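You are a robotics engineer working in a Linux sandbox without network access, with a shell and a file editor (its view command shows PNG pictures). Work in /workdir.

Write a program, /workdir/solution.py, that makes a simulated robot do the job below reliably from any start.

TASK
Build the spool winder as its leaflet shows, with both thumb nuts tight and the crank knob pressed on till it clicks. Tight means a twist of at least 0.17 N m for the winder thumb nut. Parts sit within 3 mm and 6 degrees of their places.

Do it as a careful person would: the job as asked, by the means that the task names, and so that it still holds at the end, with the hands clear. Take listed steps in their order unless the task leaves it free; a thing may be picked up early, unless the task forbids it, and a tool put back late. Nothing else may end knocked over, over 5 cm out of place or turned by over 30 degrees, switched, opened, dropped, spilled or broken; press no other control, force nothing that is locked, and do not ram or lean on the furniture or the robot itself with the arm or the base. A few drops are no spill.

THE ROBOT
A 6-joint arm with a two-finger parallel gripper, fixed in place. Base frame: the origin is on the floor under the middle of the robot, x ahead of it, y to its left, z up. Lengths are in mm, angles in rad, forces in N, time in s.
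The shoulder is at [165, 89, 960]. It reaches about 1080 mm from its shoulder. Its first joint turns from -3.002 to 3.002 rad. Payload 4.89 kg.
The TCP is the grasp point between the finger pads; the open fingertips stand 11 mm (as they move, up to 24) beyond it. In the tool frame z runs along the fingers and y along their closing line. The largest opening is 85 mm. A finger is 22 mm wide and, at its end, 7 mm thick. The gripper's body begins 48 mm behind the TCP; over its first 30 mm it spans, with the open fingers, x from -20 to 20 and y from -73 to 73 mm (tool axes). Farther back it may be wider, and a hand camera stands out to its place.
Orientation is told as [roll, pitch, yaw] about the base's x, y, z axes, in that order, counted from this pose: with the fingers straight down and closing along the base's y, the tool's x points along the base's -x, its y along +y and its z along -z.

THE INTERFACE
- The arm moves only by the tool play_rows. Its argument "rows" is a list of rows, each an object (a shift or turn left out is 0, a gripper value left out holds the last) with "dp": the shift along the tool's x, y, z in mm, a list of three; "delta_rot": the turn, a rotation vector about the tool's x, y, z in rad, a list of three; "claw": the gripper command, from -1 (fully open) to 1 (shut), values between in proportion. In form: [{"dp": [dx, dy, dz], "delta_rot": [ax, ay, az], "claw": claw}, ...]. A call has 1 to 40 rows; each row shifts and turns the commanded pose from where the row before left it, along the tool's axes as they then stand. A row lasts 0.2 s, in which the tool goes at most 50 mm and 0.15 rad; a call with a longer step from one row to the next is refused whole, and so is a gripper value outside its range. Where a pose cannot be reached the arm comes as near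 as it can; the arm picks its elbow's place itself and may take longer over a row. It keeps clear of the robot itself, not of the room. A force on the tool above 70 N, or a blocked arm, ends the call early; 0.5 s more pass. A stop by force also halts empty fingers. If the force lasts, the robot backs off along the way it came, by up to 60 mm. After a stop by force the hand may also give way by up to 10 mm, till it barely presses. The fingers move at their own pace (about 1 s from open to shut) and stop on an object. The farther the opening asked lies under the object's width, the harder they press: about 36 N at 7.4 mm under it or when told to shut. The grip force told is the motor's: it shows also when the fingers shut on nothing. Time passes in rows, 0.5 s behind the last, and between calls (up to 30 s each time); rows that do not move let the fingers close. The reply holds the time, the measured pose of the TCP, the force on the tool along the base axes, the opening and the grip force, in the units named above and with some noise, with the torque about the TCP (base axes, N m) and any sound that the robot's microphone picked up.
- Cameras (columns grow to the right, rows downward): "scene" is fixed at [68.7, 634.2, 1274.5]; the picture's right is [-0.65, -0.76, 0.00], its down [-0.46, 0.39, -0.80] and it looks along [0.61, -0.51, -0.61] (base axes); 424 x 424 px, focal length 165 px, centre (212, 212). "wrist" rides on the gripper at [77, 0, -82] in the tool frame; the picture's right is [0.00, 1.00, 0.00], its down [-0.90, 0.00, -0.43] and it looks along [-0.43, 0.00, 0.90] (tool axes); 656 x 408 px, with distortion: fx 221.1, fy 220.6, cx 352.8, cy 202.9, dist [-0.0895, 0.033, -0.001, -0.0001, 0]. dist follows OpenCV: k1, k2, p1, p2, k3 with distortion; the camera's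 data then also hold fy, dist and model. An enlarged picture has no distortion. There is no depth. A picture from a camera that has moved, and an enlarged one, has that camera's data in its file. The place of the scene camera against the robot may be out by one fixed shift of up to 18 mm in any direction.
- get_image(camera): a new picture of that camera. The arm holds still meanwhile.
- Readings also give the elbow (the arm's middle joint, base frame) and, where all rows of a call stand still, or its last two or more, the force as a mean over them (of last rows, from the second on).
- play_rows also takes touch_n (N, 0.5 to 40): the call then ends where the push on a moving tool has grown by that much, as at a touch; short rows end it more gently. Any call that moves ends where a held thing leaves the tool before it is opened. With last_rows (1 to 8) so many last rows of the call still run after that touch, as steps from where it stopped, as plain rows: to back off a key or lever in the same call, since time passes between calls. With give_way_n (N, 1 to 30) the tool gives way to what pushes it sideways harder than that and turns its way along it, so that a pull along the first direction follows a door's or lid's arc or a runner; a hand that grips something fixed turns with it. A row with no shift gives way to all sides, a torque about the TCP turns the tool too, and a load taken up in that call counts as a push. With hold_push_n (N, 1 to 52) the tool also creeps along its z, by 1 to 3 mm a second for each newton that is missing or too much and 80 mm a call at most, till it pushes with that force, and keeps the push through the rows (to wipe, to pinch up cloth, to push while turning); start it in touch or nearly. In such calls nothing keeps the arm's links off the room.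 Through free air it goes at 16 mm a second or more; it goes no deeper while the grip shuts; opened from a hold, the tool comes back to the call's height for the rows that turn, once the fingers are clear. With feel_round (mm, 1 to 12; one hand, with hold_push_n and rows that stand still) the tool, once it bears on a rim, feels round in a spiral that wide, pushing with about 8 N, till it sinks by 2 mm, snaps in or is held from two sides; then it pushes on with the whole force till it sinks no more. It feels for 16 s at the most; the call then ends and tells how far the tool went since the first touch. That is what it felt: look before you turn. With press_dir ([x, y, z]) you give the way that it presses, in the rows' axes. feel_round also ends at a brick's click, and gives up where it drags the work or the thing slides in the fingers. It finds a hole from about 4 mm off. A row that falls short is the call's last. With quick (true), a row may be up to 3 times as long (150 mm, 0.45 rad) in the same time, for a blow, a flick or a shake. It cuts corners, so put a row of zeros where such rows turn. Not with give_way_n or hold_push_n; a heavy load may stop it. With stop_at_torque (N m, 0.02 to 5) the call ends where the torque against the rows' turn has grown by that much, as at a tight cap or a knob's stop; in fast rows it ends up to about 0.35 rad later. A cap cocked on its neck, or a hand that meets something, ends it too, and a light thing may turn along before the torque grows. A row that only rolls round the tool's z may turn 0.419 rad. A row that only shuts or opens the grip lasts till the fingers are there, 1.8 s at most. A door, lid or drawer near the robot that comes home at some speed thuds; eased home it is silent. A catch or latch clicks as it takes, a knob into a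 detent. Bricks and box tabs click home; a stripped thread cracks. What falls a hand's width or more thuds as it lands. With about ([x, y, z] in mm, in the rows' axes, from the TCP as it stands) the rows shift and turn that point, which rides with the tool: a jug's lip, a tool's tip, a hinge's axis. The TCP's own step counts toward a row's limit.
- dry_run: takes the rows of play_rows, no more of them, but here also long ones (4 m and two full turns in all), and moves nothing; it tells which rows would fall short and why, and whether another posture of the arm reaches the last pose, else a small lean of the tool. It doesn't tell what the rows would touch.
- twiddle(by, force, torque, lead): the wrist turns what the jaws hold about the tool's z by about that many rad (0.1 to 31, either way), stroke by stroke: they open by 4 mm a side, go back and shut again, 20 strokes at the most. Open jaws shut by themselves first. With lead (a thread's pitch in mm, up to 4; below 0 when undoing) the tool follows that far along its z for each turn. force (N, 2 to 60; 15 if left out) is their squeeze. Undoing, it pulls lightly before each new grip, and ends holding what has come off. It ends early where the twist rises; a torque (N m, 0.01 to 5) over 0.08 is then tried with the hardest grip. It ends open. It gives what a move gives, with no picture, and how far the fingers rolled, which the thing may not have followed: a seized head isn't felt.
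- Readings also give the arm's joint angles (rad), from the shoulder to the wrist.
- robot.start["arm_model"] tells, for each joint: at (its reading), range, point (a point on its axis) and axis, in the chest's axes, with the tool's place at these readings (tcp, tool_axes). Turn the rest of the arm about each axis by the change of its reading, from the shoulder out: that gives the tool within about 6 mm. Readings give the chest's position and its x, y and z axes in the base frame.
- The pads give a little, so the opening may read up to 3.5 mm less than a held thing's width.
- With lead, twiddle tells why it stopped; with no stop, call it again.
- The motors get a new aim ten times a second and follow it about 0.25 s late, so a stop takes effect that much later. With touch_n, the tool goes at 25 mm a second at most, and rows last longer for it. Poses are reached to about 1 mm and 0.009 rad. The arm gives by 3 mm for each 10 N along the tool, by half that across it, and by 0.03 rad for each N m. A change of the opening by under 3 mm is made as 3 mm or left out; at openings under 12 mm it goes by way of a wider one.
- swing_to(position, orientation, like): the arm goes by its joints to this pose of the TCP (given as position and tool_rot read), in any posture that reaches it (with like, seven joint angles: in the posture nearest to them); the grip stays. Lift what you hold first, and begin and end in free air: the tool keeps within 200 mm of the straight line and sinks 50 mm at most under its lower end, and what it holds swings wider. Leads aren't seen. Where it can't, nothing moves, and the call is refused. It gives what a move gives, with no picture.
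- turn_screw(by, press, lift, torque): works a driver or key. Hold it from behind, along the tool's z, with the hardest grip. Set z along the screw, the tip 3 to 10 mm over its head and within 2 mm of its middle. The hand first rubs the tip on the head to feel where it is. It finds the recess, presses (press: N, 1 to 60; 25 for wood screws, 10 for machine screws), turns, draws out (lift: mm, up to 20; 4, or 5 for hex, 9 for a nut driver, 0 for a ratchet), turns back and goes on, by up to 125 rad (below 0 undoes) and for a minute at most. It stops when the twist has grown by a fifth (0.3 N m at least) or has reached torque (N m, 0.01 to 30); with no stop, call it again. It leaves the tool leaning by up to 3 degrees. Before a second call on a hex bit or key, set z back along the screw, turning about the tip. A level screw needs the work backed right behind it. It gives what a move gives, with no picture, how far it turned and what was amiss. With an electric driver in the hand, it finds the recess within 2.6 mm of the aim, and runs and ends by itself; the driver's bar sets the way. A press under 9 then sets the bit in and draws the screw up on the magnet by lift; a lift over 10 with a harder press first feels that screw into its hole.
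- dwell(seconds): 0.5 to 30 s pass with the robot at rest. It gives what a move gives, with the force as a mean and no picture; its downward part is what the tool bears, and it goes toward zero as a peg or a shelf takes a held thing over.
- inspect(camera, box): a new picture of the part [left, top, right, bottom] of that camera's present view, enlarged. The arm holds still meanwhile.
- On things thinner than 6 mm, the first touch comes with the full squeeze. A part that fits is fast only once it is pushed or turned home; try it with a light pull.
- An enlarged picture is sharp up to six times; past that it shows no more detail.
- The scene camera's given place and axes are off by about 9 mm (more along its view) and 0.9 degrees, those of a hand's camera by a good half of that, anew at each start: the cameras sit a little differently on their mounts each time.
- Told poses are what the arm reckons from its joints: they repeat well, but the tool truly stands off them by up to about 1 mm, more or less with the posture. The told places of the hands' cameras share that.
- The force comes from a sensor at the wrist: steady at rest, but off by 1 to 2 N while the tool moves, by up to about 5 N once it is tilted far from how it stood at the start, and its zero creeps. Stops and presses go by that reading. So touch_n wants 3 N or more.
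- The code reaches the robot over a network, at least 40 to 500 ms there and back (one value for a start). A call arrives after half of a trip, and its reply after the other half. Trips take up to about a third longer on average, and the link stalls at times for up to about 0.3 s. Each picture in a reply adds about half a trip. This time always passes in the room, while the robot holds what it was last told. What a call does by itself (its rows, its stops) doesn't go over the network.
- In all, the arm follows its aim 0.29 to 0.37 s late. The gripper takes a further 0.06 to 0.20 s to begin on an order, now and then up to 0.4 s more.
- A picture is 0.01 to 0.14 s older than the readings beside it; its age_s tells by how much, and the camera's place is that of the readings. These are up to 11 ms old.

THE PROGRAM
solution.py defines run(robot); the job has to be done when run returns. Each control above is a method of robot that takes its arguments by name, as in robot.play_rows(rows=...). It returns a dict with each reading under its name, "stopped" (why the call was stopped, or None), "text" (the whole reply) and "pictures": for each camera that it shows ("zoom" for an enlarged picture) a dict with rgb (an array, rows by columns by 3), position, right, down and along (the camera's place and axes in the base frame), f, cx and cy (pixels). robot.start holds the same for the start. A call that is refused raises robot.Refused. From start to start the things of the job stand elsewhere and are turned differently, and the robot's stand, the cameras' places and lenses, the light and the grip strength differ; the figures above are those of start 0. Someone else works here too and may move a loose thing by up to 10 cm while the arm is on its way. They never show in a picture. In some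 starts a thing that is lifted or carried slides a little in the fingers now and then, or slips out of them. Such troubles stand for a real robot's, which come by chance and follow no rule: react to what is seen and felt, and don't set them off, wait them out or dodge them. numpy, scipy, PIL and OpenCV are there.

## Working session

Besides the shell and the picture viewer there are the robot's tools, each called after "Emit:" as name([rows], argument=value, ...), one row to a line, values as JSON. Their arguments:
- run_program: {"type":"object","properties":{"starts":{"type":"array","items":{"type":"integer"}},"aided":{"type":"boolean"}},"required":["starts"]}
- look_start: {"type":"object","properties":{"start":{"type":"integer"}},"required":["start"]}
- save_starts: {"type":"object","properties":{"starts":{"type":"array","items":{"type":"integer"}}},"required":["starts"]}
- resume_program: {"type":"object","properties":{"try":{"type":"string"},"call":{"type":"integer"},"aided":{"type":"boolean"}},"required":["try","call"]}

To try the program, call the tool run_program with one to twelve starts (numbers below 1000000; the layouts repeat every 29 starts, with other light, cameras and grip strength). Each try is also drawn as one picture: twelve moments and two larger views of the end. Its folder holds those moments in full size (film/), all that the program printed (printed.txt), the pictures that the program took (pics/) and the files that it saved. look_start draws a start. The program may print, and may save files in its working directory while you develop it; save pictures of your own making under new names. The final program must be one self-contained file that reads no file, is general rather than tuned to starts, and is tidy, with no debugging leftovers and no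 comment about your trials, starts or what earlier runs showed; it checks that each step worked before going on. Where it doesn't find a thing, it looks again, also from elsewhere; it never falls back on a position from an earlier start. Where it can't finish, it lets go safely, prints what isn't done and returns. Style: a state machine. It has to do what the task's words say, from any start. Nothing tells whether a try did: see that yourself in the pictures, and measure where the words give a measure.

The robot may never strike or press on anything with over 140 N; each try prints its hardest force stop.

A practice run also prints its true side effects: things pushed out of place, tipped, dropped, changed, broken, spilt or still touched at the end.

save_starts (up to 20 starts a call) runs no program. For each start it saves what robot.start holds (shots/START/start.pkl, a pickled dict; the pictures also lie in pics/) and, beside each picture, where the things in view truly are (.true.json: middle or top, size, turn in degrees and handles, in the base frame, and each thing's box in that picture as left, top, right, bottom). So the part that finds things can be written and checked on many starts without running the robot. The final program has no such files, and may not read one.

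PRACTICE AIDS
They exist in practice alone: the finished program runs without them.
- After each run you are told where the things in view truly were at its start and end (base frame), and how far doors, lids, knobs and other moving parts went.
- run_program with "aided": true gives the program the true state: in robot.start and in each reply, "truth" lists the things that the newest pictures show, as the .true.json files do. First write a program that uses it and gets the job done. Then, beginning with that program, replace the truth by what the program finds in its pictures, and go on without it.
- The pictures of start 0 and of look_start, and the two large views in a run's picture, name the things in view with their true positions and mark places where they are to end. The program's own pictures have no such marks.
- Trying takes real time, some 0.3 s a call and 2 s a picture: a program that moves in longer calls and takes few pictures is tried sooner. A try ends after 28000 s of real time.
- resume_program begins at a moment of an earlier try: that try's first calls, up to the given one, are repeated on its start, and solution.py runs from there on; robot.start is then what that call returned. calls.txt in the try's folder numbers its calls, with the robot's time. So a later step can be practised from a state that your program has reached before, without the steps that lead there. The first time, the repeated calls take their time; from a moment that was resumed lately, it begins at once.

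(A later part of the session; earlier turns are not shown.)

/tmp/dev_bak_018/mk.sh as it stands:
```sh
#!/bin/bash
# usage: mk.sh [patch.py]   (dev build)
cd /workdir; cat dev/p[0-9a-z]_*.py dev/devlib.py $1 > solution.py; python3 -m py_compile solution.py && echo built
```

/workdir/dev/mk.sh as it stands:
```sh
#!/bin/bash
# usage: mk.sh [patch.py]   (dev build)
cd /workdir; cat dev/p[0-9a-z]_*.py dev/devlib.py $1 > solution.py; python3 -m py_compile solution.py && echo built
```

```bash
cd /workdir; cat dev/pa_job.py
```

```text
# ----------------------------------------------------------------------------- the job

@dataclass(eq=False)
class Fixture:
    """A hole's mouth or a stud's top on the base plate."""
    shape: Shape
    place: np.ndarray


@dataclass(eq=False)
class Step:
    """One part of the leaflet: what it goes on, its foot's height over the plate, and how it is fitted."""
    kind: Kind
    supports: list
    level: float
    fit: object
    part: Part = None


def leaflet():
    studs = [Fixture(STUD, place + UP * 58.0) for place in STUDS]
    axles = [Step(AXLE, [Fixture(Shape().bore(4.05, 0.0), hole)], -11.6, Hand.fit_pin) for hole in AXLE_HOLES]
    spacers = [Step(SPACER, [axle], 0.0, Hand.fit_loose) for axle in axles[2:]]
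    gears = [Step(kind, [axle], level, Hand.fit_gear) for kind, axle, level in zip(
        (CRANK_GEAR, DOUBLE_GEAR, IDLER_GEAR, SPINDLE_GEAR), axles, (0.3, 0.3, 12.2, 12.2))]
    pillars = [Step(PILLAR, [stud], 0.0, Hand.fit_loose) for stud in studs]
    bridge = Step(BRIDGE, studs, 34.2, Hand.fit_loose)
    nuts = [Step(NUT, [stud], 43.8, Hand.slide_home) for stud in studs]
    crank = Step(CRANK, [gears[0]], 45.4, Hand.fit_crank)
    hub = Step(HUB, [gears[3]], 45.3, Hand.fit_hub)
    post = Step(POST, [Fixture(Shape().bore(5.05, 0.0), POST_HOLE)], -10.7, Hand.fit_pin)
    knob = Step(KNOB, [crank], 56.0, Hand.fit_knob)
    roller = Step(ROLLER, [post], 86.6, Hand.fit_loose)
    return [*axles, *spacers, *gears, *pillars, bridge, *nuts, crank, hub, post, knob, roller]


PATIENCE = 14         # grasps, searches and setbacks in one step before the job is given up


class State(Enum):
    FIND_KIT = auto()
    CALIBRATE = auto()
    SURVEY = auto()
    TOUCH_PLATE = auto()
    NEXT_STEP = auto()
    SIGHT = auto()
    LOCATE = auto()
    SEARCH = auto()
    PLAN = auto()
    MAKE_ROOM = auto()
    PICK = auto()
    FIT = auto()
    SET_DOWN = auto()
    TIGHTEN = auto()
    PRESS = auto()
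    CHECK = auto()
    RECOVER = auto()
    LEAVE = auto()
    DONE = auto()


class Builder:
    """The state machine. Each state is the method of its name and returns the next state."""

    def __init__(self, robot):
        self.robot, self.arm = robot, Arm(robot)
        self.eye, self.kin = Eye(robot, self.arm), self.arm.kin
        self.world = World(self.kin, None)
        self.pilot = Pilot(self.arm, self.eye, self.world)
        self.gauge = Gauge(self.pilot)
        self.hand = Hand(self.gauge)
        self.steps, self.sightings, self.tiles, self.doubted, self.fallen = leaflet(), [], [], [], set()
        self.step = self.part = self.seat = self.travel = self.grasp = self.fastening = self.lost_at = None
        self.surveys = self.searches = self.attempts = self.parkings = 0
        self.parking = self.level_known = False

    def run(self):
        state = State.FIND_KIT
        while state is not State.DONE:
            self.attempts += state in (State.PLAN, State.SEARCH, State.RECOVER)
            if self.attempts > PATIENCE:
                state = State.LEAVE
            TAG(state, self)
            try:
                state = getattr(self, state.name.lower())()
            except (Setback, self.robot.Refused, ValueError, cv2.error) as trouble:
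                print("Setback in %s: %s" % (state.name, trouble))
                LOG(traceback.format_exc()[-900:]) if not isinstance(trouble, Setback) else None
                state = State.DONE if state is State.LEAVE else State.RECOVER
        undone = [step.kind.name for step in self.steps if step.part is None]
        print("Not done: " + ", ".join(undone) if undone else "The spool winder is built.")

    @property
    def away(self):
        return bearing(self.world.kit.R[:, 1])

    def find_kit(self):
        arm, eye, origin = self.arm, self.eye, self.kin.origin
        first, level = self.kin.azimuth(arm.pose.p), max(arm.pose.p[2], origin[2] + 150.0)
        self.pilot.go(arm.line(arm.aim, arm.aim.shifted(UP * (level - arm.aim.p[2])), 40.0))
        for side in (0.0, 0.7, -0.7, 1.3, -1.3):
            tool = Pose(origin * vec(1, 1, 0) + heading(first + side) * 470.0 + UP * level, tool_rotation(first + side, -0.15))
            self.pilot.go(arm.arc(arm.aim, tool), opening=MAX_OPENING, rest=1)
            bridge = spot_bridge(eye.take([0, 0, *eye.size]), origin)
            if bridge is None:
                continue
            self.pilot.go(arm.arc(arm.aim, eye.viewpoint(bridge.apply([0, 80, 0]), bearing(bridge.R[:, 1]), 0.25, 400.0, 0.1)), rest=1)
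            picture = eye.frame(bridge.apply(grid((-220, 220), (-50, 230), [0])))
            self.world.kit = spot_plate(picture, bridge.p[2])
            if self.world.kit is not None:
                eye.gains = white_balance(picture, self.world.kit)
                return State.CALIBRATE
        raise Setback("the winder's base is not in sight")

    def calibrate(self):
        """Finds the camera's mounting error and the kit frame from many views of the plate's holes."""
        kit, terrain, self.sightings = self.world.kit, self.world.terrain(), []
        for x, y, side, slant, distance in ((-170, 20, 0.0, 0.1, 400), (170, 20, 0.0, 0.1, 400), (0, 130, 0.0, 0.1, 400),
                                            (0, 20, 0.0, 0.7, 280), (0, 20, -1.4, 0.3, 210), (0, 20, 0.0, 0.35, 200),
                                            (0, 20, 1.4, 0.3, 210)):
            self.pilot.look_from(kit.apply([x, y, 0]), self.away + side, slant, distance, terrain)
            picture = self.eye.frame(kit.apply(grid((-100, 100), (-22, 75), [0])))
            pixels = plate_holes_in(picture, kit)
            if pixels is not None:
                self.sightings.append((picture, pixels))
        if len(self.sightings) < 5:
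            raise Setback("the plate's holes show in only %d views" % len(self.sightings))
        self.eye.mount_error, self.world.kit, misfit = adjust(self.sightings, kit)
        LOG("cal", len(self.sightings), self.eye.mount_error.p.round(2), self.world.kit.p.round(2), round(misfit, 3))
        if misfit > 0.6:
            raise Setback("the views of the plate disagree by %.1f mm" % misfit)
        kit = self.world.kit
        self.world.parts = [Part(kind, Pose(kit.apply(place), kit.R)) for kind, place in (
            *((AXLE, place) for place in RACK_PLACES[:4]), (POST, RACK_PLACES[4] + UP * 3.0), (BRIDGE, BRIDGE_REST))]
        return State.SURVEY

    def tile_picture(self, middle):
        return self.eye.frame(middle + grid((-175, 175), (-122, 122), [0]) @ self.world.kit.R.T)

    def survey(self):
        """Looks down on the whole table, tile by tile, each time from slightly different places."""
        terrain, tiles = self.world.terrain(), []
        shift = 25.0 * heading(2.4 * self.surveys) * bool(self.surveys)
        self.surveys += 1
        for column, x in enumerate((-345, -115, 115, 345)):
            for y in (-140, 30, 200)[::1 if column % 2 else -1]:
                middle = self.world.kit.apply(vec(x, y, BOARD) + shift)
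                self.pilot.look_from(middle, self.away, 0.1, 400.0, terrain)
                tiles.append((middle, self.tile_picture(middle)))
        survey = Survey(self.world, [picture for _, picture in tiles], self.fallen)
        survey.run(self.doubted)
        LOG("survey", len(self.world.parts))
        self.world.cloths, self.tiles = survey.cloths(), self.tiles or tiles
        return State.LOCATE if self.level_known else State.TOUCH_PLATE

    def touch_plate(self):
        """Takes the plate's height from a light touch of the fingertips on a bare part of it."""
        arm, kit, terrain, opening = self.arm, self.world.kit, self.world.terrain(), 20.0
        tools = [Pose(kit.apply([x, 28.0, fingertip(opening)]), tool_rotation(self.away)) for x in (10, 60, -50, 100, -100)]
        tool = next((tool for tool in tools if terrain.hand_gap(tool, opening, terrain.ROOMY) > -1.0), None)
        if tool is None:
            raise Setback("no bare place on the plate")
        self.pilot.travel(tool.shifted(UP * 8.0), terrain, opening=opening)
        touched = arm.move(tool.shifted(UP * -6.0), step=1.5, touch_n=4.0)
        level = arm.pose.p[2] - fingertip(opening)
        self.pilot.go(arm.line(arm.aim, tool.shifted(UP * 20.0), 10.0))
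        if not touched or abs(level - kit.p[2]) > 4.0:
            raise Setback("the plate is not felt where it is seen")
        self.eye.mount_error, self.world.kit, misfit = adjust(self.sightings, kit, level)
        LOG("cal", self.eye.mount_error.p.round(2), self.world.kit.p.round(2), round(misfit, 3))
        for part in self.world.parts:
            part.pose = part.pose.shifted(self.world.kit.p - kit.p)
        for _, picture in self.tiles:
            picture.camera = picture.told @ self.eye.mount_error
        self.level_known = True
        return State.NEXT_STEP

    def next_step(self):
        self.step = next((step for step in self.steps if step.part is None), None)
        self.searches = self.attempts = self.parkings = self.arm.clicks = 0
        self.seat = self.fastening = None
        return State.SIGHT if self.step else State.LEAVE

    def sight(self):
        """Measures the peg, pegs or hole that the step's part goes on, and from them its seat."""
        step, tops = self.step, []
        for support in step.supports:
            if isinstance(support, Fixture):
                expected = Pose(self.world.kit.apply(support.place), self.world.kit.R)
                tops.append(self.gauge.sight(support.shape, expected, np.zeros(3)).p)
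                if norm((tops[-1] - expected.p)[:2]) > 1.2:
                    self.world.follow_board((tops[-1] - expected.p) * vec(1, 1, 0))
            else:
                part = support.part
                part.pose = self.gauge.sight(part.kind.shape, part.pose, UP * part.kind.height, part)
                tops.append(part.pose.apply(part.kind.peg))
        yaw = bearing(self.world.kit.R[:, 0])
        if step.kind is BRIDGE:
            yaw = bearing(tops[1] - tops[0])
        elif step.kind is CRANK:
            yaw += wrap(bearing(step.supports[0].part.pose.R[:, 0]) - yaw, np.pi / 2)
        top = np.mean(tops, axis=0)
        self.seat = Pose(vec(*top[:2], self.world.kit.p[2] + step.level), turn(UP * yaw))
        self.travel = top[2] - self.seat.p[2]
        return State.LOCATE

    def locate(self):
        """Measures the nearest loose part of the step's kind."""
        kind = self.step.kind
        loose = [part for part in self.world.parts if not part.placed and part.kind in lookalikes(kind)
                 and (part.kind is kind or not part.measured)]
        if not loose:
            return State.SEARCH
        self.part = min(loose, key=lambda part: (part.kind is not kind, norm(part.centre - self.seat.p)))
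        if not self.gauge.locate(self.part):
            return self.miss(self.part)
        if self.part.kind is not kind:
            return State.LOCATE
        self.searches = 0
        if self.on_peg(self.part.pose) and (kind in (NUT, KNOB) or self.seated(self.part.pose)):
            return self.fasten()
        return State.PLAN

    def miss(self, part):
        """Forgets a part that is not where it was taken to be."""
        print("No %s is seen where one was taken to be." % part.kind.name)
        if not self.searches:
            return self.lose(part, part.centre)
        self.doubted.append(part)
        self.world.parts.remove(part)
        return State.SEARCH

    def lose(self, part, point):
        self.world.parts.remove(part)
        self.fallen.update(lookalikes(part.kind))
        self.lost_at, self.searches = point, 0
        return State.SEARCH

    def search(self):
        """Looks for what has changed since the first survey: where a part was lost, then all over the table."""
        self.searches += 1
        if self.lost_at is None or self.searches % 3 == 0:
            return State.SURVEY
        reach = 230.0 if self.searches % 3 == 1 else np.inf
        tiles = [(middle, before) for middle, before in self.tiles if norm((middle - self.lost_at)[:2]) < reach]
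        terrain, pictures = self.world.terrain(), []
        for middle, before in tiles:
            self.pilot.travel(before.tool, terrain, opening=MAX_OPENING)
            pictures.append(self.tile_picture(middle))
        Survey(self.world, pictures, self.fallen, [before for _, before in tiles]).run(self.doubted)
        return State.LOCATE

    def plan_fitting(self, planner):
        kind = self.step.kind
        period = kind.spin if kind in (CRANK_GEAR, CRANK, BRIDGE) else 0.0
        drops = [drop for drop in (4.0, 9.0, 15.0) if drop < self.travel - 8.0 and kind in (SPACER, PILLAR, ROLLER)]
        return planner.plan(holds(kind), self.seat, period, [0.0] + drops)

    def plan(self):
        """Plans to fit the part at once or, failing that, to set it down where it can be taken better."""
        planner = Planner(self.world, self.part)
        self.grasp = self.plan_fitting(planner)
        self.parking = self.grasp is None
        if self.parking and self.parkings % 3 < 2:
            self.grasp = planner.park()
        self.parkings += self.parking
        LOGPLAN(self)
        return State.PICK if self.grasp else State.MAKE_ROOM

    def make_room(self):
        """Plans to move the loose part that keeps the hand from the step's part or from its seat."""
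        part, places = self.part, (self.part.centre, self.seat.p)
        stuck = not Planner(self.world, part).ways_to_park()

        def distance(other):
            return min(norm((other.centre - place)[:2]) for place in places[:2 - stuck]) - 2.0 * other.kind.radius

        def hinders(other):
            planner = Planner(self.world, part, other)
            return bool(planner.ways_to_park() if stuck else self.plan_fitting(planner))

        near = sorted((other for other in self.world.parts if other is not part and not other.placed
                       and distance(other) < 90.0), key=distance)[:5]
        for other in sorted(near, key=lambda other: not hinders(other)):
            if not self.gauge.locate(other):
                return self.miss(other)
            self.part, self.grasp = other, Planner(self.world, other).park(places)
            if self.grasp:
                LOGPLAN(self)
                return State.PICK
        raise Setback("the hand has no room to take or fit the %s" % part.kind.name)

    def pick(self):
        self.hand.pick(self.part, self.grasp)
        return State.SET_DOWN if self.parking else State.FIT

    def fit(self):
        hand = self.hand
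        hand.carry(self.travel + 4.0)
        self.step.fit(hand, self.travel)
        hand.release()
        self.seat = Pose(vec(*self.part.pose.p[:2], self.seat.p[2]), hand.goal.R)
        hand.withdraw()
        return self.fasten()

    def set_down(self):
        self.hand.carry(6.0)
        self.hand.set_down()
        self.hand.release()
        self.hand.withdraw()
        return State.LOCATE

    def fasten(self):
        """The state that follows once the part is on its peg."""
        self.fastening = {NUT: State.TIGHTEN, KNOB: State.PRESS}.get(self.step.kind)
        return self.fastening or State.CHECK

    def tool_over_seat(self, height, opening):
        """The upright tool whose fingertips stand this high over the seat."""
        return Pose(self.seat.p + UP * (height + fingertip(opening)), tool_rotation(self.kin.azimuth(self.seat.p)))

    def tighten(self):
        hand, tool = self.hand, self.tool_over_seat(4.7, NUT.width)
        height = float(np.clip(self.part.pose.p[2] - self.seat.p[2], 0.0, 8.0))
        hand.fingers_to(tool.shifted(UP * height), NUT.width + 12.0)
        self.part.pose = self.seat
        hand.run_down(tool, height)
        twist = hand.tighten(tool)
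        hand.withdraw()
        if twist < LEAST_TWIST:
            raise Setback("the nut bears a twist of only %.2f N m" % twist)
        print("A thumb nut bears a twist of %.2f N m." % twist)
        return State.CHECK

    def press(self):
        if not self.arm.clicks:
            self.hand.press(self.tool_over_seat(KNOB.height, 0.0))
            self.hand.withdraw(25.0)
        if not self.arm.clicks:
            raise Setback("the knob has not clicked")
        return State.CHECK

    def on_peg(self, pose):
        return norm((pose.p - self.seat.p)[:2]) < 2.5 and pose.tilt < 0.2

    def seated(self, pose):
        return self.on_peg(pose) and abs(pose.p[2] - self.seat.p[2]) < 1.9 and pose.tilt < 0.085

    def check(self):
        part, fit = self.part, self.gauge.on_seat(self.part, self.seat)
        if fit.quality < 0.25:
            self.fastening = None
            raise Setback("the %s is not seen on its seat" % part.kind.name)
        part.pose = fit.pose
        if not self.seated(fit.pose):
            raise Setback("the %s stands %.1f mm off its seat" % (part.kind.name, norm(fit.pose.p - self.seat.p)))
        part.placed, self.step.part = True, part
        return State.NEXT_STEP

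    def recover(self):
        """Frees the hand after a setback and picks the state from which to try again."""
        arm, hand = self.arm, self.hand
        arm.aim = arm.pose
        if hand.holding:
            hand.put_back()
            return State.LOCATE if self.on_peg(self.part.pose) else State.SIGHT
        if hand.part is not None:
            last = arm.pose @ hand.held
            hand.let_go()
            if not self.on_peg(last):
                return self.lose(self.part, last.p)
            self.part.pose, self.part.fallen = self.seat, True
            return State.LOCATE
        if not self.world.parts:
            return State.FIND_KIT
        if not self.level_known:
            return State.SURVEY
        return self.fastening or (State.LOCATE if self.seat else State.SIGHT)

    def leave(self):
        """Lets go of what the hand may still hold, on whatever is under it, and takes the hand clear."""
        arm = self.arm
        arm.aim = arm.pose
        if self.hand.holding:
            arm.move(arm.aim.shifted(UP * -250.0), step=4.0, touch_n=4.0)
            self.hand.let_go()
        arm.move(arm.aim.shifted(UP * 60.0), step=20.0)
        return State.DONE


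def run(robot):
    Builder(robot).run()
```

```bash
cd /workdir; cat dev/p9_hand.py
```

```text
# ----------------------------------------------------------------------------- handling the parts

GOOD_TWIST, LEAST_TWIST = 0.26, 0.21    # N m that a nut should bear, and has to; the task asks for 0.17


class Hand:
    """Picks a part up, carries it and fits it."""

    def __init__(self, gauge):
        self.gauge, self.pilot, self.arm, self.world = gauge, gauge.pilot, gauge.arm, gauge.world
        self.part = self.held = self.plan = self.goal = None

    @property
    def holding(self):
        return self.part is not None and -5.0 < self.arm.opening - self.plan.hold.width < 2.5

    @property
    def gap(self):
        """How far the held part stands above its goal."""
        return (self.arm.pose @ self.held).p[2] - self.goal.p[2]

    def check_grip(self):
        if not self.holding:
            raise Setback("the fingers read %.0f mm: they do not hold the %s" % (self.arm.opening, self.part.kind.name))

    def pick(self, part, plan):
        arm, kind, tool = self.arm, part.kind, plan.pick.tool
        part.pose = tool @ plan.held
        terrain = self.world.terrain()
        rise = max(12.0 - terrain.hand_gap(tool, plan.pick.opening, terrain.ROOMY),
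                   12.0 + part.pose.apply(kind.points)[:, 2].max() - tool.apply(hand_points(round(plan.pick.opening))[0])[:, 2].min())
        self.pilot.travel(tool.shifted(UP * rise), terrain, opening=plan.pick.opening)
        if not self.gauge.last_look(part):
            raise Setback("the %s is no longer where it was measured" % kind.name)
        tool = part.pose @ plan.held.inverse()
        arm.settle(tool.shifted(UP * rise))
        if arm.move(tool, step=4.0, touch_n=6.0, rest=1) and arm.pose.p[2] > tool.p[2] + 1.5:
            raise Setback("the fingers met something %.0f mm above the grip" % (arm.pose.p[2] - tool.p[2]))
        self.part, self.plan, self.held = part, plan, plan.held
        arm.set_opening(0.0)
        SHOW(arm, "grip")
        self.check_grip()
        self.held = self.centred(arm.pose.inverse() @ part.pose)
        self.pilot.go(arm.line(arm.aim, arm.aim.shifted(UP * 18.0), 6.0))
        self.check_grip()

    def centred(self, held):
        """The pose that the closing pads give the part: midway between them."""
        if self.plan.hold.slant is None:
            return held.shifted(vec(0.0, -held.apply(self.part.kind.centre)[1], 0.0))
        point = held.p + held.axis * ((self.plan.hold.grip - held.p) @ held.axis)
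        held = held.turned(swing_between(held.axis, held.axis * vec(1, 0, 1)), point).shifted(vec(0.0, -point[1], 0.0))
        if self.part.kind is BRIDGE:
            held = held.spun(-wrap(np.arctan2(-held.R[1, 0], held.R[1, 1]), np.pi))
        return held

    def carry(self, height):
        """Brings the part to this height over its goal, allowing for what it has slid in the fingers."""
        kind = self.part.kind
        self.goal = self.plan.place.tool @ self.plan.held
        over = self.goal.shifted(UP * (height + 12.0))
        self.pilot.travel(over @ self.held.inverse(), self.world.terrain(self.part), load=self.held.apply(kind.points))
        self.check_grip()
        self.held = self.gauge.in_hand(kind, self.held, self.plan.hold.grip)
        self.aim(height)

    def aim(self, height):
        self.arm.settle(self.goal.shifted(UP * height) @ self.held.inverse())
        self.check_grip()
        LOG("aim", (self.world.kit.R.T @ ((self.arm.pose @ self.held).p - self.goal.p)).round(2))

    def lower(self, gap, force, step=1.5):
        """Goes down till the part stands at this gap or bears with this force."""
        self.arm.move(self.arm.aim.shifted(UP * (gap - self.gap)), step=step, touch_n=force)
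        SHOW(self.arm, "lower gap %.1f" % self.gap)
        self.check_grip()

    def bear_down(self, poses, force, **options):
        """Follows the poses while the held part is kept pressed down with this force."""
        self.arm.follow(poses, hold_push_n=force, press_dir=(self.arm.aim.R.T @ -UP).tolist(), **options)
        self.arm.aim = self.arm.pose
        SHOW(self.arm, "bear gap %.1f" % self.gap)
        self.check_grip()

    def twisted(self, angle, centre=None):
        """The way of the tool that turns the held part about the vertical through its foot or the centre."""
        centre = (self.arm.pose @ self.held).p if centre is None else centre
        count = int(np.ceil(abs(angle) / 0.06))
        return [self.arm.aim.turned(UP * angle * k / count, centre) for k in range(1, count + 1)]

    def swing(self, angle, centre):
        """Turns the seated part, with the gears under it, about this centre."""
        if abs(angle) > 0.03:
            self.arm.follow(self.twisted(angle, centre), rest=1, touch_n=15.0)
            SHOW(self.arm, "swing %.2f" % angle)
            self.goal = self.goal.spun(angle)

    def slide_home(self, travel):
        """Lowers the part over its peg or into its hole, feeling for the way in where it bears on the rim."""
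        end = self.plan.place.drop or -1.5
        self.lower(end, 6.0)
        if self.gap > travel - 3.0:
            self.lower(end, 12.0, step=1.0)
        if self.gap > travel - 3.0:
            self.bear_down([self.arm.aim] * 4, 9.0, feel_round=4.0)
            if self.gap > travel - 3.0:
                raise Setback("the %s does not find its way in" % self.part.kind.name)
            if self.gap > end + 2.5:
                self.lower(end, 6.0)

    def fit_loose(self, travel):
        self.slide_home(travel)
        if self.gap > self.plan.place.drop + 1.5:
            self.lower(self.plan.place.drop - 4.0, 12.0, step=1.0)

    def fit_gear(self, travel):
        """Where the teeth meet those of its neighbour, the gear is lifted and turned a little."""
        self.slide_home(travel)
        for angle in (0.1, 0.1, -0.3, -0.1):
            if self.gap < 1.5:
                break
            self.pilot.go([self.arm.aim.shifted(UP * 3.0)])
            self.pilot.go(self.twisted(angle))
            self.goal = self.goal.spun(angle)
            self.lower(-1.5, 6.0)

    def fit_pin(self, travel):
        self.slide_home(travel)
        self.lower(-6.0, 14.0, step=0.7)

    def fit_crank(self, travel):
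        self.fit_loose(travel)
        if self.gap < 2.5:
            self.swing(wrap(bearing(self.world.kit.R[:, 0]) - bearing(self.goal.R[:, 0])), self.goal.p)

    def fit_hub(self, travel):
        """The hub's square socket is hidden: it is turned under a light push till it begins to sink."""
        self.lower(-1.5, 5.0)
        way, top = np.sign(self.arm.kin.solve(self.arm.pose)[1]) or 1.0, self.gap
        for _ in range(14):
            if self.gap < top - 1.0 or self.gap < travel - 2.0:
                self.lower(-2.5, 12.0, step=1.0)
                if self.gap < travel - 8.0:
                    return
                top = self.gap
            self.bear_down(self.twisted(0.18 * way), 3.0)
        raise Setback("the hub does not sink onto its square")

    def fit_knob(self, travel):
        """Once the knob has clicked on, it serves to turn the crank as the leaflet shows it."""
        self.slide_home(travel)
        if not self.arm.clicks:
            self.lower(-12.0, 30.0, step=0.7)
        if self.arm.clicks:
            centre = self.world.kit.apply(AXLE_HOLES[0])
            self.swing(wrap(bearing(self.world.kit.R[:, 0]) - bearing(self.goal.p - centre)), centre)

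    def fingers_to(self, tool, opening):
        """Brings the empty fingers down to a pose at a seated part."""
        self.pilot.travel(tool.shifted(UP * 25.0), self.world.terrain(), opening=opening)
        if self.arm.move(tool, step=3.0, touch_n=6.0, rest=1) and self.arm.pose.p[2] > tool.p[2] + 1.5:
            raise Setback("the fingers met something on their way down")
        self.arm.settle(tool)

    def run_down(self, tool, height):
        """Screws the nut down from this height till it stops; the tool's pose is for the seated nut."""
        for _ in range(6):
            self.arm.settle(tool.shifted(UP * height))
            stopped = self.arm.twiddle(by=31.0, force=15.0, torque=0.25, lead=1.0)
            SHOW(self.arm, "twiddle from %.1f to %.1f" % (height, self.arm.pose.p[2] - tool.p[2]))
            height = max(height - 2.5, 0.0)
            if stopped:
                return
        raise Setback("the nut turns without coming tight")

    def borne_twist(self, tool):
        """Turns the nut on in small steps with the hardest grip. Returns the greatest twist that it bears."""
        arm = self.arm
        arm.settle(tool)
        rest, opening, twists = arm.twist, arm.opening, [0.0]
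        arm.set_opening(0.0)
        while len(twists) < 9 and max(twists) < GOOD_TWIST:
            self.pilot.go([arm.aim.turned(-UP * 0.027, tool.p)])
            twists.append(arm.twist - rest)
        LOG("twists", np.round(twists, 2).tolist(), "rest", rest, "op", arm.opening)
        arm.set_opening(opening)
        return max(twists)

    def tighten(self, tool):
        twist = self.borne_twist(tool)
        for _ in range(2):
            if twist < GOOD_TWIST:
                self.arm.twiddle(by=2.5, force=30.0, torque=0.33, lead=1.0)
                SHOW(self.arm, "finish")
                twist = max(twist, self.borne_twist(tool))
        return twist

    def press(self, tool):
        """Pushes down on a part with the shut fingertips; the tool's pose is for the first touch."""
        self.fingers_to(tool.shifted(UP * 8.0), 0.0)
        self.arm.move(tool.shifted(UP * -18.0), step=0.7, touch_n=38.0)
        SHOW(self.arm, "press")

    def withdraw(self, height=15.0):
        self.pilot.go(self.arm.line(self.arm.aim, self.arm.aim.shifted(UP * height), 5.0))

    def set_down(self):
        self.lower(-4.0, 4.0)

    def put_back(self):
        """Returns the held part to where it was taken from."""
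        self.goal, self.plan.place = self.part.pose, self.plan.pick
        self.pilot.travel(self.goal.shifted(UP * 50.0) @ self.held.inverse(), self.world.terrain(self.part),
                          load=self.held.apply(self.part.kind.points))
        self.set_down()
        self.release()
        self.withdraw()

    def let_go(self):
        self.part = None
        self.arm.set_opening(self.plan.pick.opening)
        self.withdraw()

    def release(self):
        part = self.part
        part.pose = (self.arm.pose @ self.held).shifted(-UP * min(self.gap, self.plan.place.drop))
        self.arm.set_opening(self.plan.place.opening)
        self.part = None
```

```bash
cd /workdir; dev/mk.sh; cat dev/p7_gauge.py dev/p8_grasp.py
```

```text
built


# ----------------------------------------------------------------------------- measuring the parts

def best_of(fits):
    return max(fits, key=lambda fit: fit.quality)


def polish(kind, pose, pictures, blockers, spreads=(3.0, 3.0, 3.0, 0.15, 0.15, 0.15)):
    """Fits a part's whole pose, with the turn of its square where it has one."""
    reaches = (3.5,) * int(kind.radius > 25.0) + (2.0, 1.2, 0.7, 0.5)
    fit = refine(kind.shape, pose, pictures, spreads, pivot=kind.centre, reaches=reaches, blockers=blockers)
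    if 0.0 < kind.spin < np.pi:
        fit = best_of(judge(kind.shape, fit.pose.spun(a), pictures, blockers) for a in np.arange(0.0, kind.spin, 0.08))
        fit = refine(kind.shape, fit.pose, pictures, spreads, pivot=kind.centre, reaches=reaches[-3:], blockers=blockers)
    return fit


def flipped(kind, pose):
    return pose @ Pose(UP * kind.height, turn([0.0, np.pi, 0.0]))


def tidied(kind, pose, kit):
    """The same pose, stood upright if it nearly is; a round part gets a level y axis."""
    if kind.reversible and pose.axis[2] < 0:
        pose = flipped(kind, pose)
    centre = pose.apply(kind.centre)
    if pose.tilt < min(0.045, 1.0 / kind.radius):
        R = turn(swing_between(pose.axis, UP)) @ pose.R if kind.spin else kit.R
    elif kind.spin:
        R = pose.R
    else:
        level = unit(np.cross(UP, pose.axis) + 1e-9 * kit.R[:, 1])
        R = np.column_stack([np.cross(level, pose.axis), level, pose.axis])
    return Pose(centre - R @ kind.centre, R)


class Gauge:
    """Measures loose, held and placed parts in close pictures."""

    def __init__(self, pilot):
        self.pilot, self.world, self.eye, self.arm = pilot, pilot.world, pilot.eye, pilot.arm

    def candidates(self, kind, part, pictures, thorough):
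        """Fits of a part of this kind about where the part was last seen, the best first."""
        point, blockers = part.centre, self.world.blockers(part.centre, part)
        turns = [part.pose.R, flipped(kind, part.pose).R][:1 if kind.reversible else 2]
        if thorough and kind.spin > np.pi:
            turns += attitudes(kind, (0.0, 0.3, np.pi / 2, 2.7), 6)
        elif thorough:
            turns += attitudes(kind, np.arange(13) * np.pi / 12, 20)
        reach, rise = (14.0, 21.0) if thorough and part.fallen else (8.0, 9.0 if thorough else 4.0)
        maps = edge_maps(pictures, kind.shape.colour, point, kind.radius + max(10.0, rise))
        ranked = search(kind.shape, [Pose(point - R @ kind.centre, R) for R in turns],
                        grid(span(reach, 0.7), span(reach, 0.7), span(rise, 1.0 + part.fallen / 2)), maps)
        starts = []
        for _, pose in ranked:
            if len(starts) < 6 and all(norm(rotvec_of(pose.R @ other.R.T)) > 0.4 if kind.spin > np.pi
                                       else angle_between(pose.axis, other.axis) > 0.4 for other in starts):
                starts.append(pose)
        return sorted((polish(kind, pose, pictures, blockers) for pose in starts), key=lambda fit: -fit.quality)

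    def identify(self, part, pictures, kinds, thorough):
        """The best kind and fit for the part, and its lead over any reading that differs from it."""
        terrain = self.world.terrain(part)
        found = [(kind, fit) for kind in kinds for fit in self.candidates(kind, part, pictures, thorough)]
        for kind, fit in found:
            if terrain.gaps(fit.pose.apply(kind.points), terrain.TIGHT).min() > 4.0:
                fit.quality *= 0.75
        kind, fit = max(found, key=lambda item: item[1].quality)
        period = np.pi if kind.reversible else 2 * np.pi
        rivals = [other.quality for other_kind, other in found if other_kind is not kind
                  or abs(wrap(angle_between(other.pose.axis, fit.pose.axis), period)) > 0.25]
        return kind, fit, fit.quality - max(rivals, default=0.0)

    def locate(self, part):
        """Measures a loose part, and tells it from its lookalike. Returns whether it is there."""
        terrain, pictures = self.world.terrain(), []
        radius = min(part.kind.radius + (22.0 if part.fallen else 10.0), 170.0)
        least = 0.42 if part.kind.shape.colour in (None, "white") else 0.27
        for count, thorough in ((2, False), (0, True), (1, False), (0, True), (1, False), (0, True)):
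            if count:
                pictures += self.pilot.study(part.centre, radius, count, terrain, pictures)
            kind, fit, lead = self.identify(part, pictures, lookalikes(part.kind), thorough)
            LOG("locate", kind.name, len(pictures), thorough, "q %.2f lead %.2f tilt %.0f" % (fit.quality, lead, np.degrees(fit.pose.tilt)))
            if fit.quality > max(least + 0.08, 0.0 if thorough else 0.44) and lead > (0.15 if thorough else 0.12) * fit.quality:
                break
            if thorough and fit.quality < (least if len(pictures) == 4 else 0.7 * least):
                return False
        part.kind, part.pose = kind, tidied(kind, fit.pose, self.world.kit)
        part.measured, part.fallen = True, False
        return True

    def last_look(self, part):
        """Whether the part still lies where it was measured; takes up a small difference."""
        kind = part.kind
        picture = self.eye.close_up(part.centre, kind.radius + 4.0)
        fit = refine(kind.shape, part.pose, [picture], (0.7, 0.7, 0.2, 0, 0, 0), blockers=self.world.blockers(part.centre, part))
        LOG("last look q %.2f share %.2f" % (fit.quality, fit.share), (fit.pose.p - part.pose.p).round(2))
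        if fit.share < 0.25:
            return True
        if fit.quality < 0.22 or norm(fit.pose.p - part.pose.p) > 2.0:
            return False
        part.pose = fit.pose
        return True

    def in_hand(self, kind, held, grip):
        """The held part's pose in the tool frame, as far as a picture shows that it has changed.

        The part may have slid out along the fingers, sunk, or swung between the pads.
        """
        tool = self.arm.pose
        pose, pivot = tool @ held, held.inverse().apply(grip)
        picture = self.eye.close_up(pose.apply(kind.centre), min(kind.radius + 8.0, 80.0))
        spreads = (1.0, 0.4, 1.0, 0.01, 0.06, 0.06 if kind.spin else 0.0)

        def fits(shifts, swings):
            for shift in shifts:
                for swing in swings:
                    guess = pose.turned(tool.R[:, 1] * swing, tool.apply(grip)).shifted(shift)
                    fit = refine(kind.shape, guess, [picture], spreads, axes=tool.R, pivot=pivot)
                    fit.quality -= 0.004 * norm(shift) + 0.06 * bool(swing)
                    yield fit

        ways = [-UP, tool.axis] if tool.axis[2] > -0.95 else [-UP]
        slides = [np.zeros(3)] + [way * length for way in ways for length in (2.5, 5.0, 7.5, 10.0, 13.0)]
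        fit = best_of(fits(slides, [0.0]))
        if fit.quality < 0.35:
            fit = best_of([fit, *fits(slides, (-0.45, -0.3, -0.15, 0.15, 0.3, 0.45))])
        new = tool.inverse() @ fit.pose
        LOG("in hand q %.2f share %.2f" % (fit.quality, fit.share), (new.apply(pivot) - grip).round(2), np.degrees(rotvec_of(new.R @ held.R.T)).round(1))
        return new if fit.quality > 0.22 else held

    def sight(self, shape, pose, top, part=None):
        """The pose of a peg or hole; top is the point of its shape on the axis, at a known height."""
        middle, terrain, pictures = pose.apply(top), self.world.terrain(), []
        blockers = self.world.blockers(middle, part)
        spins = np.arange(0.0, part.kind.spin, 0.07) if part and part.kind.spin else [0.0]
        radius = 26.0 + (0.6 * part.kind.peg_offset if part else 0.0)
        for count in (2, 1, 1):
            pictures += self.pilot.study(middle - UP * 6.0, radius, count, terrain, pictures, slant=0.45)
            maps = edge_maps(pictures, shape.colour, middle, radius + 4.0)
            ranked = search(shape, [pose.spun(spin) for spin in spins], grid(span(8, 0.5), span(8, 0.5), [0]), maps, blockers)
            fit = best_of(refine(shape, guess, pictures, (2, 2, 0.3, 0.015, 0.015, 0.1), pivot=top, blockers=blockers)
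                          for guess in [pose] + [guess for _, guess in ranked[:3]])
            LOG("sight q %.2f" % fit.quality, (fit.pose.apply(top) - middle).round(2), "spin %.0f" % np.degrees(rotvec_of(fit.pose.R @ pose.R.T)[2]))
            if fit.quality > 0.35:
                return fit.pose
        raise Setback("the peg or hole for the part is not seen where it should be")

    def on_seat(self, part, seat):
        """The fit of a part that was put on this seat, wherever along its peg it stands."""
        kind, terrain, pictures = part.kind, self.world.terrain(), []
        point, blockers = seat.apply(kind.centre), self.world.blockers(seat.p, part)
        for count in (2, 1):
            pictures += self.pilot.study(point + UP * 4.0, kind.radius + 10.0, count, terrain, pictures, slant=0.7)
            maps = edge_maps(pictures, kind.shape.colour, point, kind.radius + 20.0)
            _, start = search(kind.shape, [seat], grid(span(3, 0.6), span(3, 0.6), np.arange(-3, 20, 0.6)), maps, blockers)[0]
            fit = best_of(polish(kind, pose, pictures, blockers, (2, 2, 3, 0.05, 0.05, 0.1)) for pose in (seat, start))
            LOG("on seat q %.2f" % fit.quality, (self.world.kit.R.T @ (fit.pose.p - seat.p)).round(2), "tilt %.1f" % np.degrees(fit.pose.tilt))
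            if fit.quality > 0.35:
                break
        return fit


# ----------------------------------------------------------------------------- planning a grasp

SPINS = np.arange(24) * np.pi / 12


@dataclass(eq=False)
class Hold:
    """A way for the pads to take a part: its pose and the grip's middle, in the tool frame."""
    cost: float
    slant: float
    held: Pose
    grip: np.ndarray
    width: float


@lru_cache(maxsize=None)
def holds(kind):
    """The holds that close across the part's axis, the firmest and straightest first."""
    tip, (low, high) = fingertip(kind.width), kind.zone
    line = np.outer(np.linspace(low, high, 80), UP)
    found = []
    for slant in np.radians(span(150, 10)):
        R = turn([0.0, slant, 0.0]) @ TOOL_DOWN
        heights = np.arange(max(low - 3.0, high - 32.0), high + 3.0, 2.0 if slant else 1.0) + 0.7
        for height, aside in grid(heights, span(12, 2) if slant else span(4, 4)):
            held = Pose(UP * tip - R @ vec(aside, 0.0, height), R)
            x, _, z = held.apply(line).T
            inside = np.minimum(11.0 - np.abs(x), np.minimum(tip - z, z - tip + 36.0))
            length = (inside > 1.0).mean() * (high - low)
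            if length > 4.5 and inside.max() > 3.5 and held.apply(kind.peg)[2] > -32.0:
                cost = (0.2 * abs(slant) + 3.0 / min(length, 20.0) + 3.0 / min(inside.max(), 9.0) + 0.002 * length
                        + (0.15 if slant else 0.02 * abs(aside)))
                found.append(Hold(cost, slant, held, held.apply(line[inside > 1.0].mean(0)), kind.width))
    return sorted(found, key=lambda hold: hold.cost)


@lru_cache(maxsize=None)
def end_holds(kind):
    """The holds that take a lying part by its two ends."""
    tip, R = fingertip(kind.height), turn([-np.pi / 2, 0.0, 0.0])
    found = []
    for depth, aside in grid(np.arange(-0.5, kind.width / 2 - 1.0), span(9, 3)):
        grip = vec(aside, 0.0, tip - depth)
        found.append(Hold(6.0 / (depth + 4.0) + 0.04 * abs(aside), None, Pose(grip - R @ kind.centre, R), grip, kind.height))
    return sorted(found, key=lambda hold: hold.cost)


@dataclass
class Stance:
    """Where the tool stands, how wide its fingers open there, and how far short of the seat it lets go."""
    cost: float
    tool: Pose
    opening: float
    drop: float


@dataclass
class Plan:
    cost: float
    pick: Stance
    place: Stance
    held: Pose
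    hold: Hold


class Planner:
    """Finds a hold with which the hand has room both to take a part and to put it in its place."""

    ROOM = ((0.0, 12.0, 4), (0.15, 9.0, 2), (0.45, 6.0, 1), (0.9, 4.0, 0))    # cost, spare opening, margin

    def __init__(self, world, part, *without):
        self.world, self.kin, self.part, self.kind = world, world.kin, part, part.kind
        self.terrain = world.terrain(part, *without)
        self.ends = [part.pose]
        if self.kind.reversible and part.pose.tilt > 1.0:
            self.ends.append(flipped(self.kind, part.pose))
        self.known_picks, self.at_pick = {}, {}

    def posture_cost(self, tool):
        """The cost of the arm's posture, or None where the pose is out of reach or too flat."""
        lean, sideways = np.pi - tool.tilt, abs(tool.R[2, 1])
        if lean > 1.15 or sideways > 0.5 or not all(self.kin.allows(tool.shifted(UP * rise)) for rise in (0.0, 70.0)):
            return None
        spare, roll, _ = self.kin.solve(tool)
        return 0.02 * roll ** 2 + 0.5 * lean ** 2 + 2.0 * sideways ** 2 + 0.3 * ramp(spare, 30.0, 0.0)

    def clears_part(self, tool, held, width):
        """Whether the fingers pass the part itself when they come straight down to this hold."""
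        points = held.inverse().apply(np.vstack(hand_points(round(width + 3))))
        points = points[np.linalg.norm(points - self.kind.centre, axis=1) < self.kind.radius + 25.0]
        up = (tool @ held).R[2]
        return not any(self.kind.bulk.reaches(points + rise * up, 1.2) for rise in (0.0, 8.0, 20.0))

    def stance(self, tool, width, cost, drops):
        for drop in drops:
            raised = tool.shifted(UP * drop)

            def fits(spare, margin):
                return all(self.terrain.hand_gap(raised, width + extra, margin) > 1.5 for extra in (0.0, spare))

            if fits(*self.ROOM[-1][1:]) and self.kin.allows(raised) and self.terrain.arm_gap(raised) > 5.0:
                room, spare = next((room, spare) for room, spare, margin in self.ROOM if fits(spare, margin))
                return Stance(cost + room + 0.06 * drop, tool, width + spare, drop)
        return None

    def stances(self, poses, hold, postures, drops=(0.0,)):
        """The stances with room for this hold at each spin of the poses, the best first."""
        back = hold.held.inverse()
        if hold.slant not in postures:
            spun = [(k, pose.spun(spin)) for pose in poses for k, spin in enumerate(SPINS)]
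            postures[hold.slant] = [(k, pose, self.posture_cost(pose @ back)) for k, pose in spun]
        found = [(k, self.stance(pose @ back, hold.width, cost, drops))
                 for k, pose, cost in postures[hold.slant] if cost is not None]
        return sorted((item for item in found if item[1]), key=lambda item: item[1].cost)

    def picks(self, hold):
        """The stances from which the part can be taken with this hold, each with its spin's number."""
        if hold not in self.known_picks:
            self.known_picks[hold] = [(k, pick) for k, pick in self.stances(self.ends, hold, self.at_pick)
                                      if self.clears_part(pick.tool, hold.held.spun(-SPINS[k]), hold.width)]
        return self.known_picks[hold]

    def plan(self, choice, seat, period=0.0, drops=(0.0,)):
        """The best plan, with a hold of this choice, to the seat or to one spun by a multiple of period."""
        stride, best, at_place = max(1, round(period / SPINS[1])), None, {}
        for hold in choice:
            if best and hold.cost >= best.cost:
                break
            if hold.slant in at_place and all(cost is None for _, _, cost in at_place[hold.slant]):
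                continue
            picks = self.picks(hold)
            if not picks or best and hold.cost + picks[0][1].cost >= best.cost:
                continue
            for j, place in self.stances([seat], hold, at_place, drops):
                for k, pick in picks:
                    cost = hold.cost + pick.cost + place.cost
                    if (j - k) % stride == 0 and (best is None or cost < best.cost):
                        best = Plan(cost, pick, place, hold.held.spun(-SPINS[k]), hold)
        return best

    def ways_to_park(self):
        """The choices of holds that can take the part, each with the tilt at which to set it down."""
        kind = self.kind
        ways = [(holds(kind), tilt) for tilt, rests in ((0.0, kind.stands), (np.pi / 2, kind.lies)) if rests]
        if kind.lies and kind.height < 60.0 and self.part.pose.tilt > 1.0:
            ways.append((end_holds(kind), np.pi / 2))
        return [(choice, tilt) for choice, tilt in ways if any(map(self.picks, choice))]

    def park(self, avoid=()):
        """A plan that stands the part up on a free place of the board or, failing that, lays it down there."""
        away = bearing(self.world.kit.R[:, 1])
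        for choice, tilt in self.ways_to_park():
            for way in (0.0, 0.8, -0.8, 1.57, -1.57) if tilt else (0.0,):
                R = turn(UP * (away + way)) @ turn([0.0, -tilt, 0.0]) if tilt else self.world.kit.R
                for place in self.world.free_places(self.part, R, avoid):
                    plan = self.plan(choice, place, self.kind.spin if self.kind is BRIDGE else 0.0)
                    if plan:
                        return plan
        return None
```

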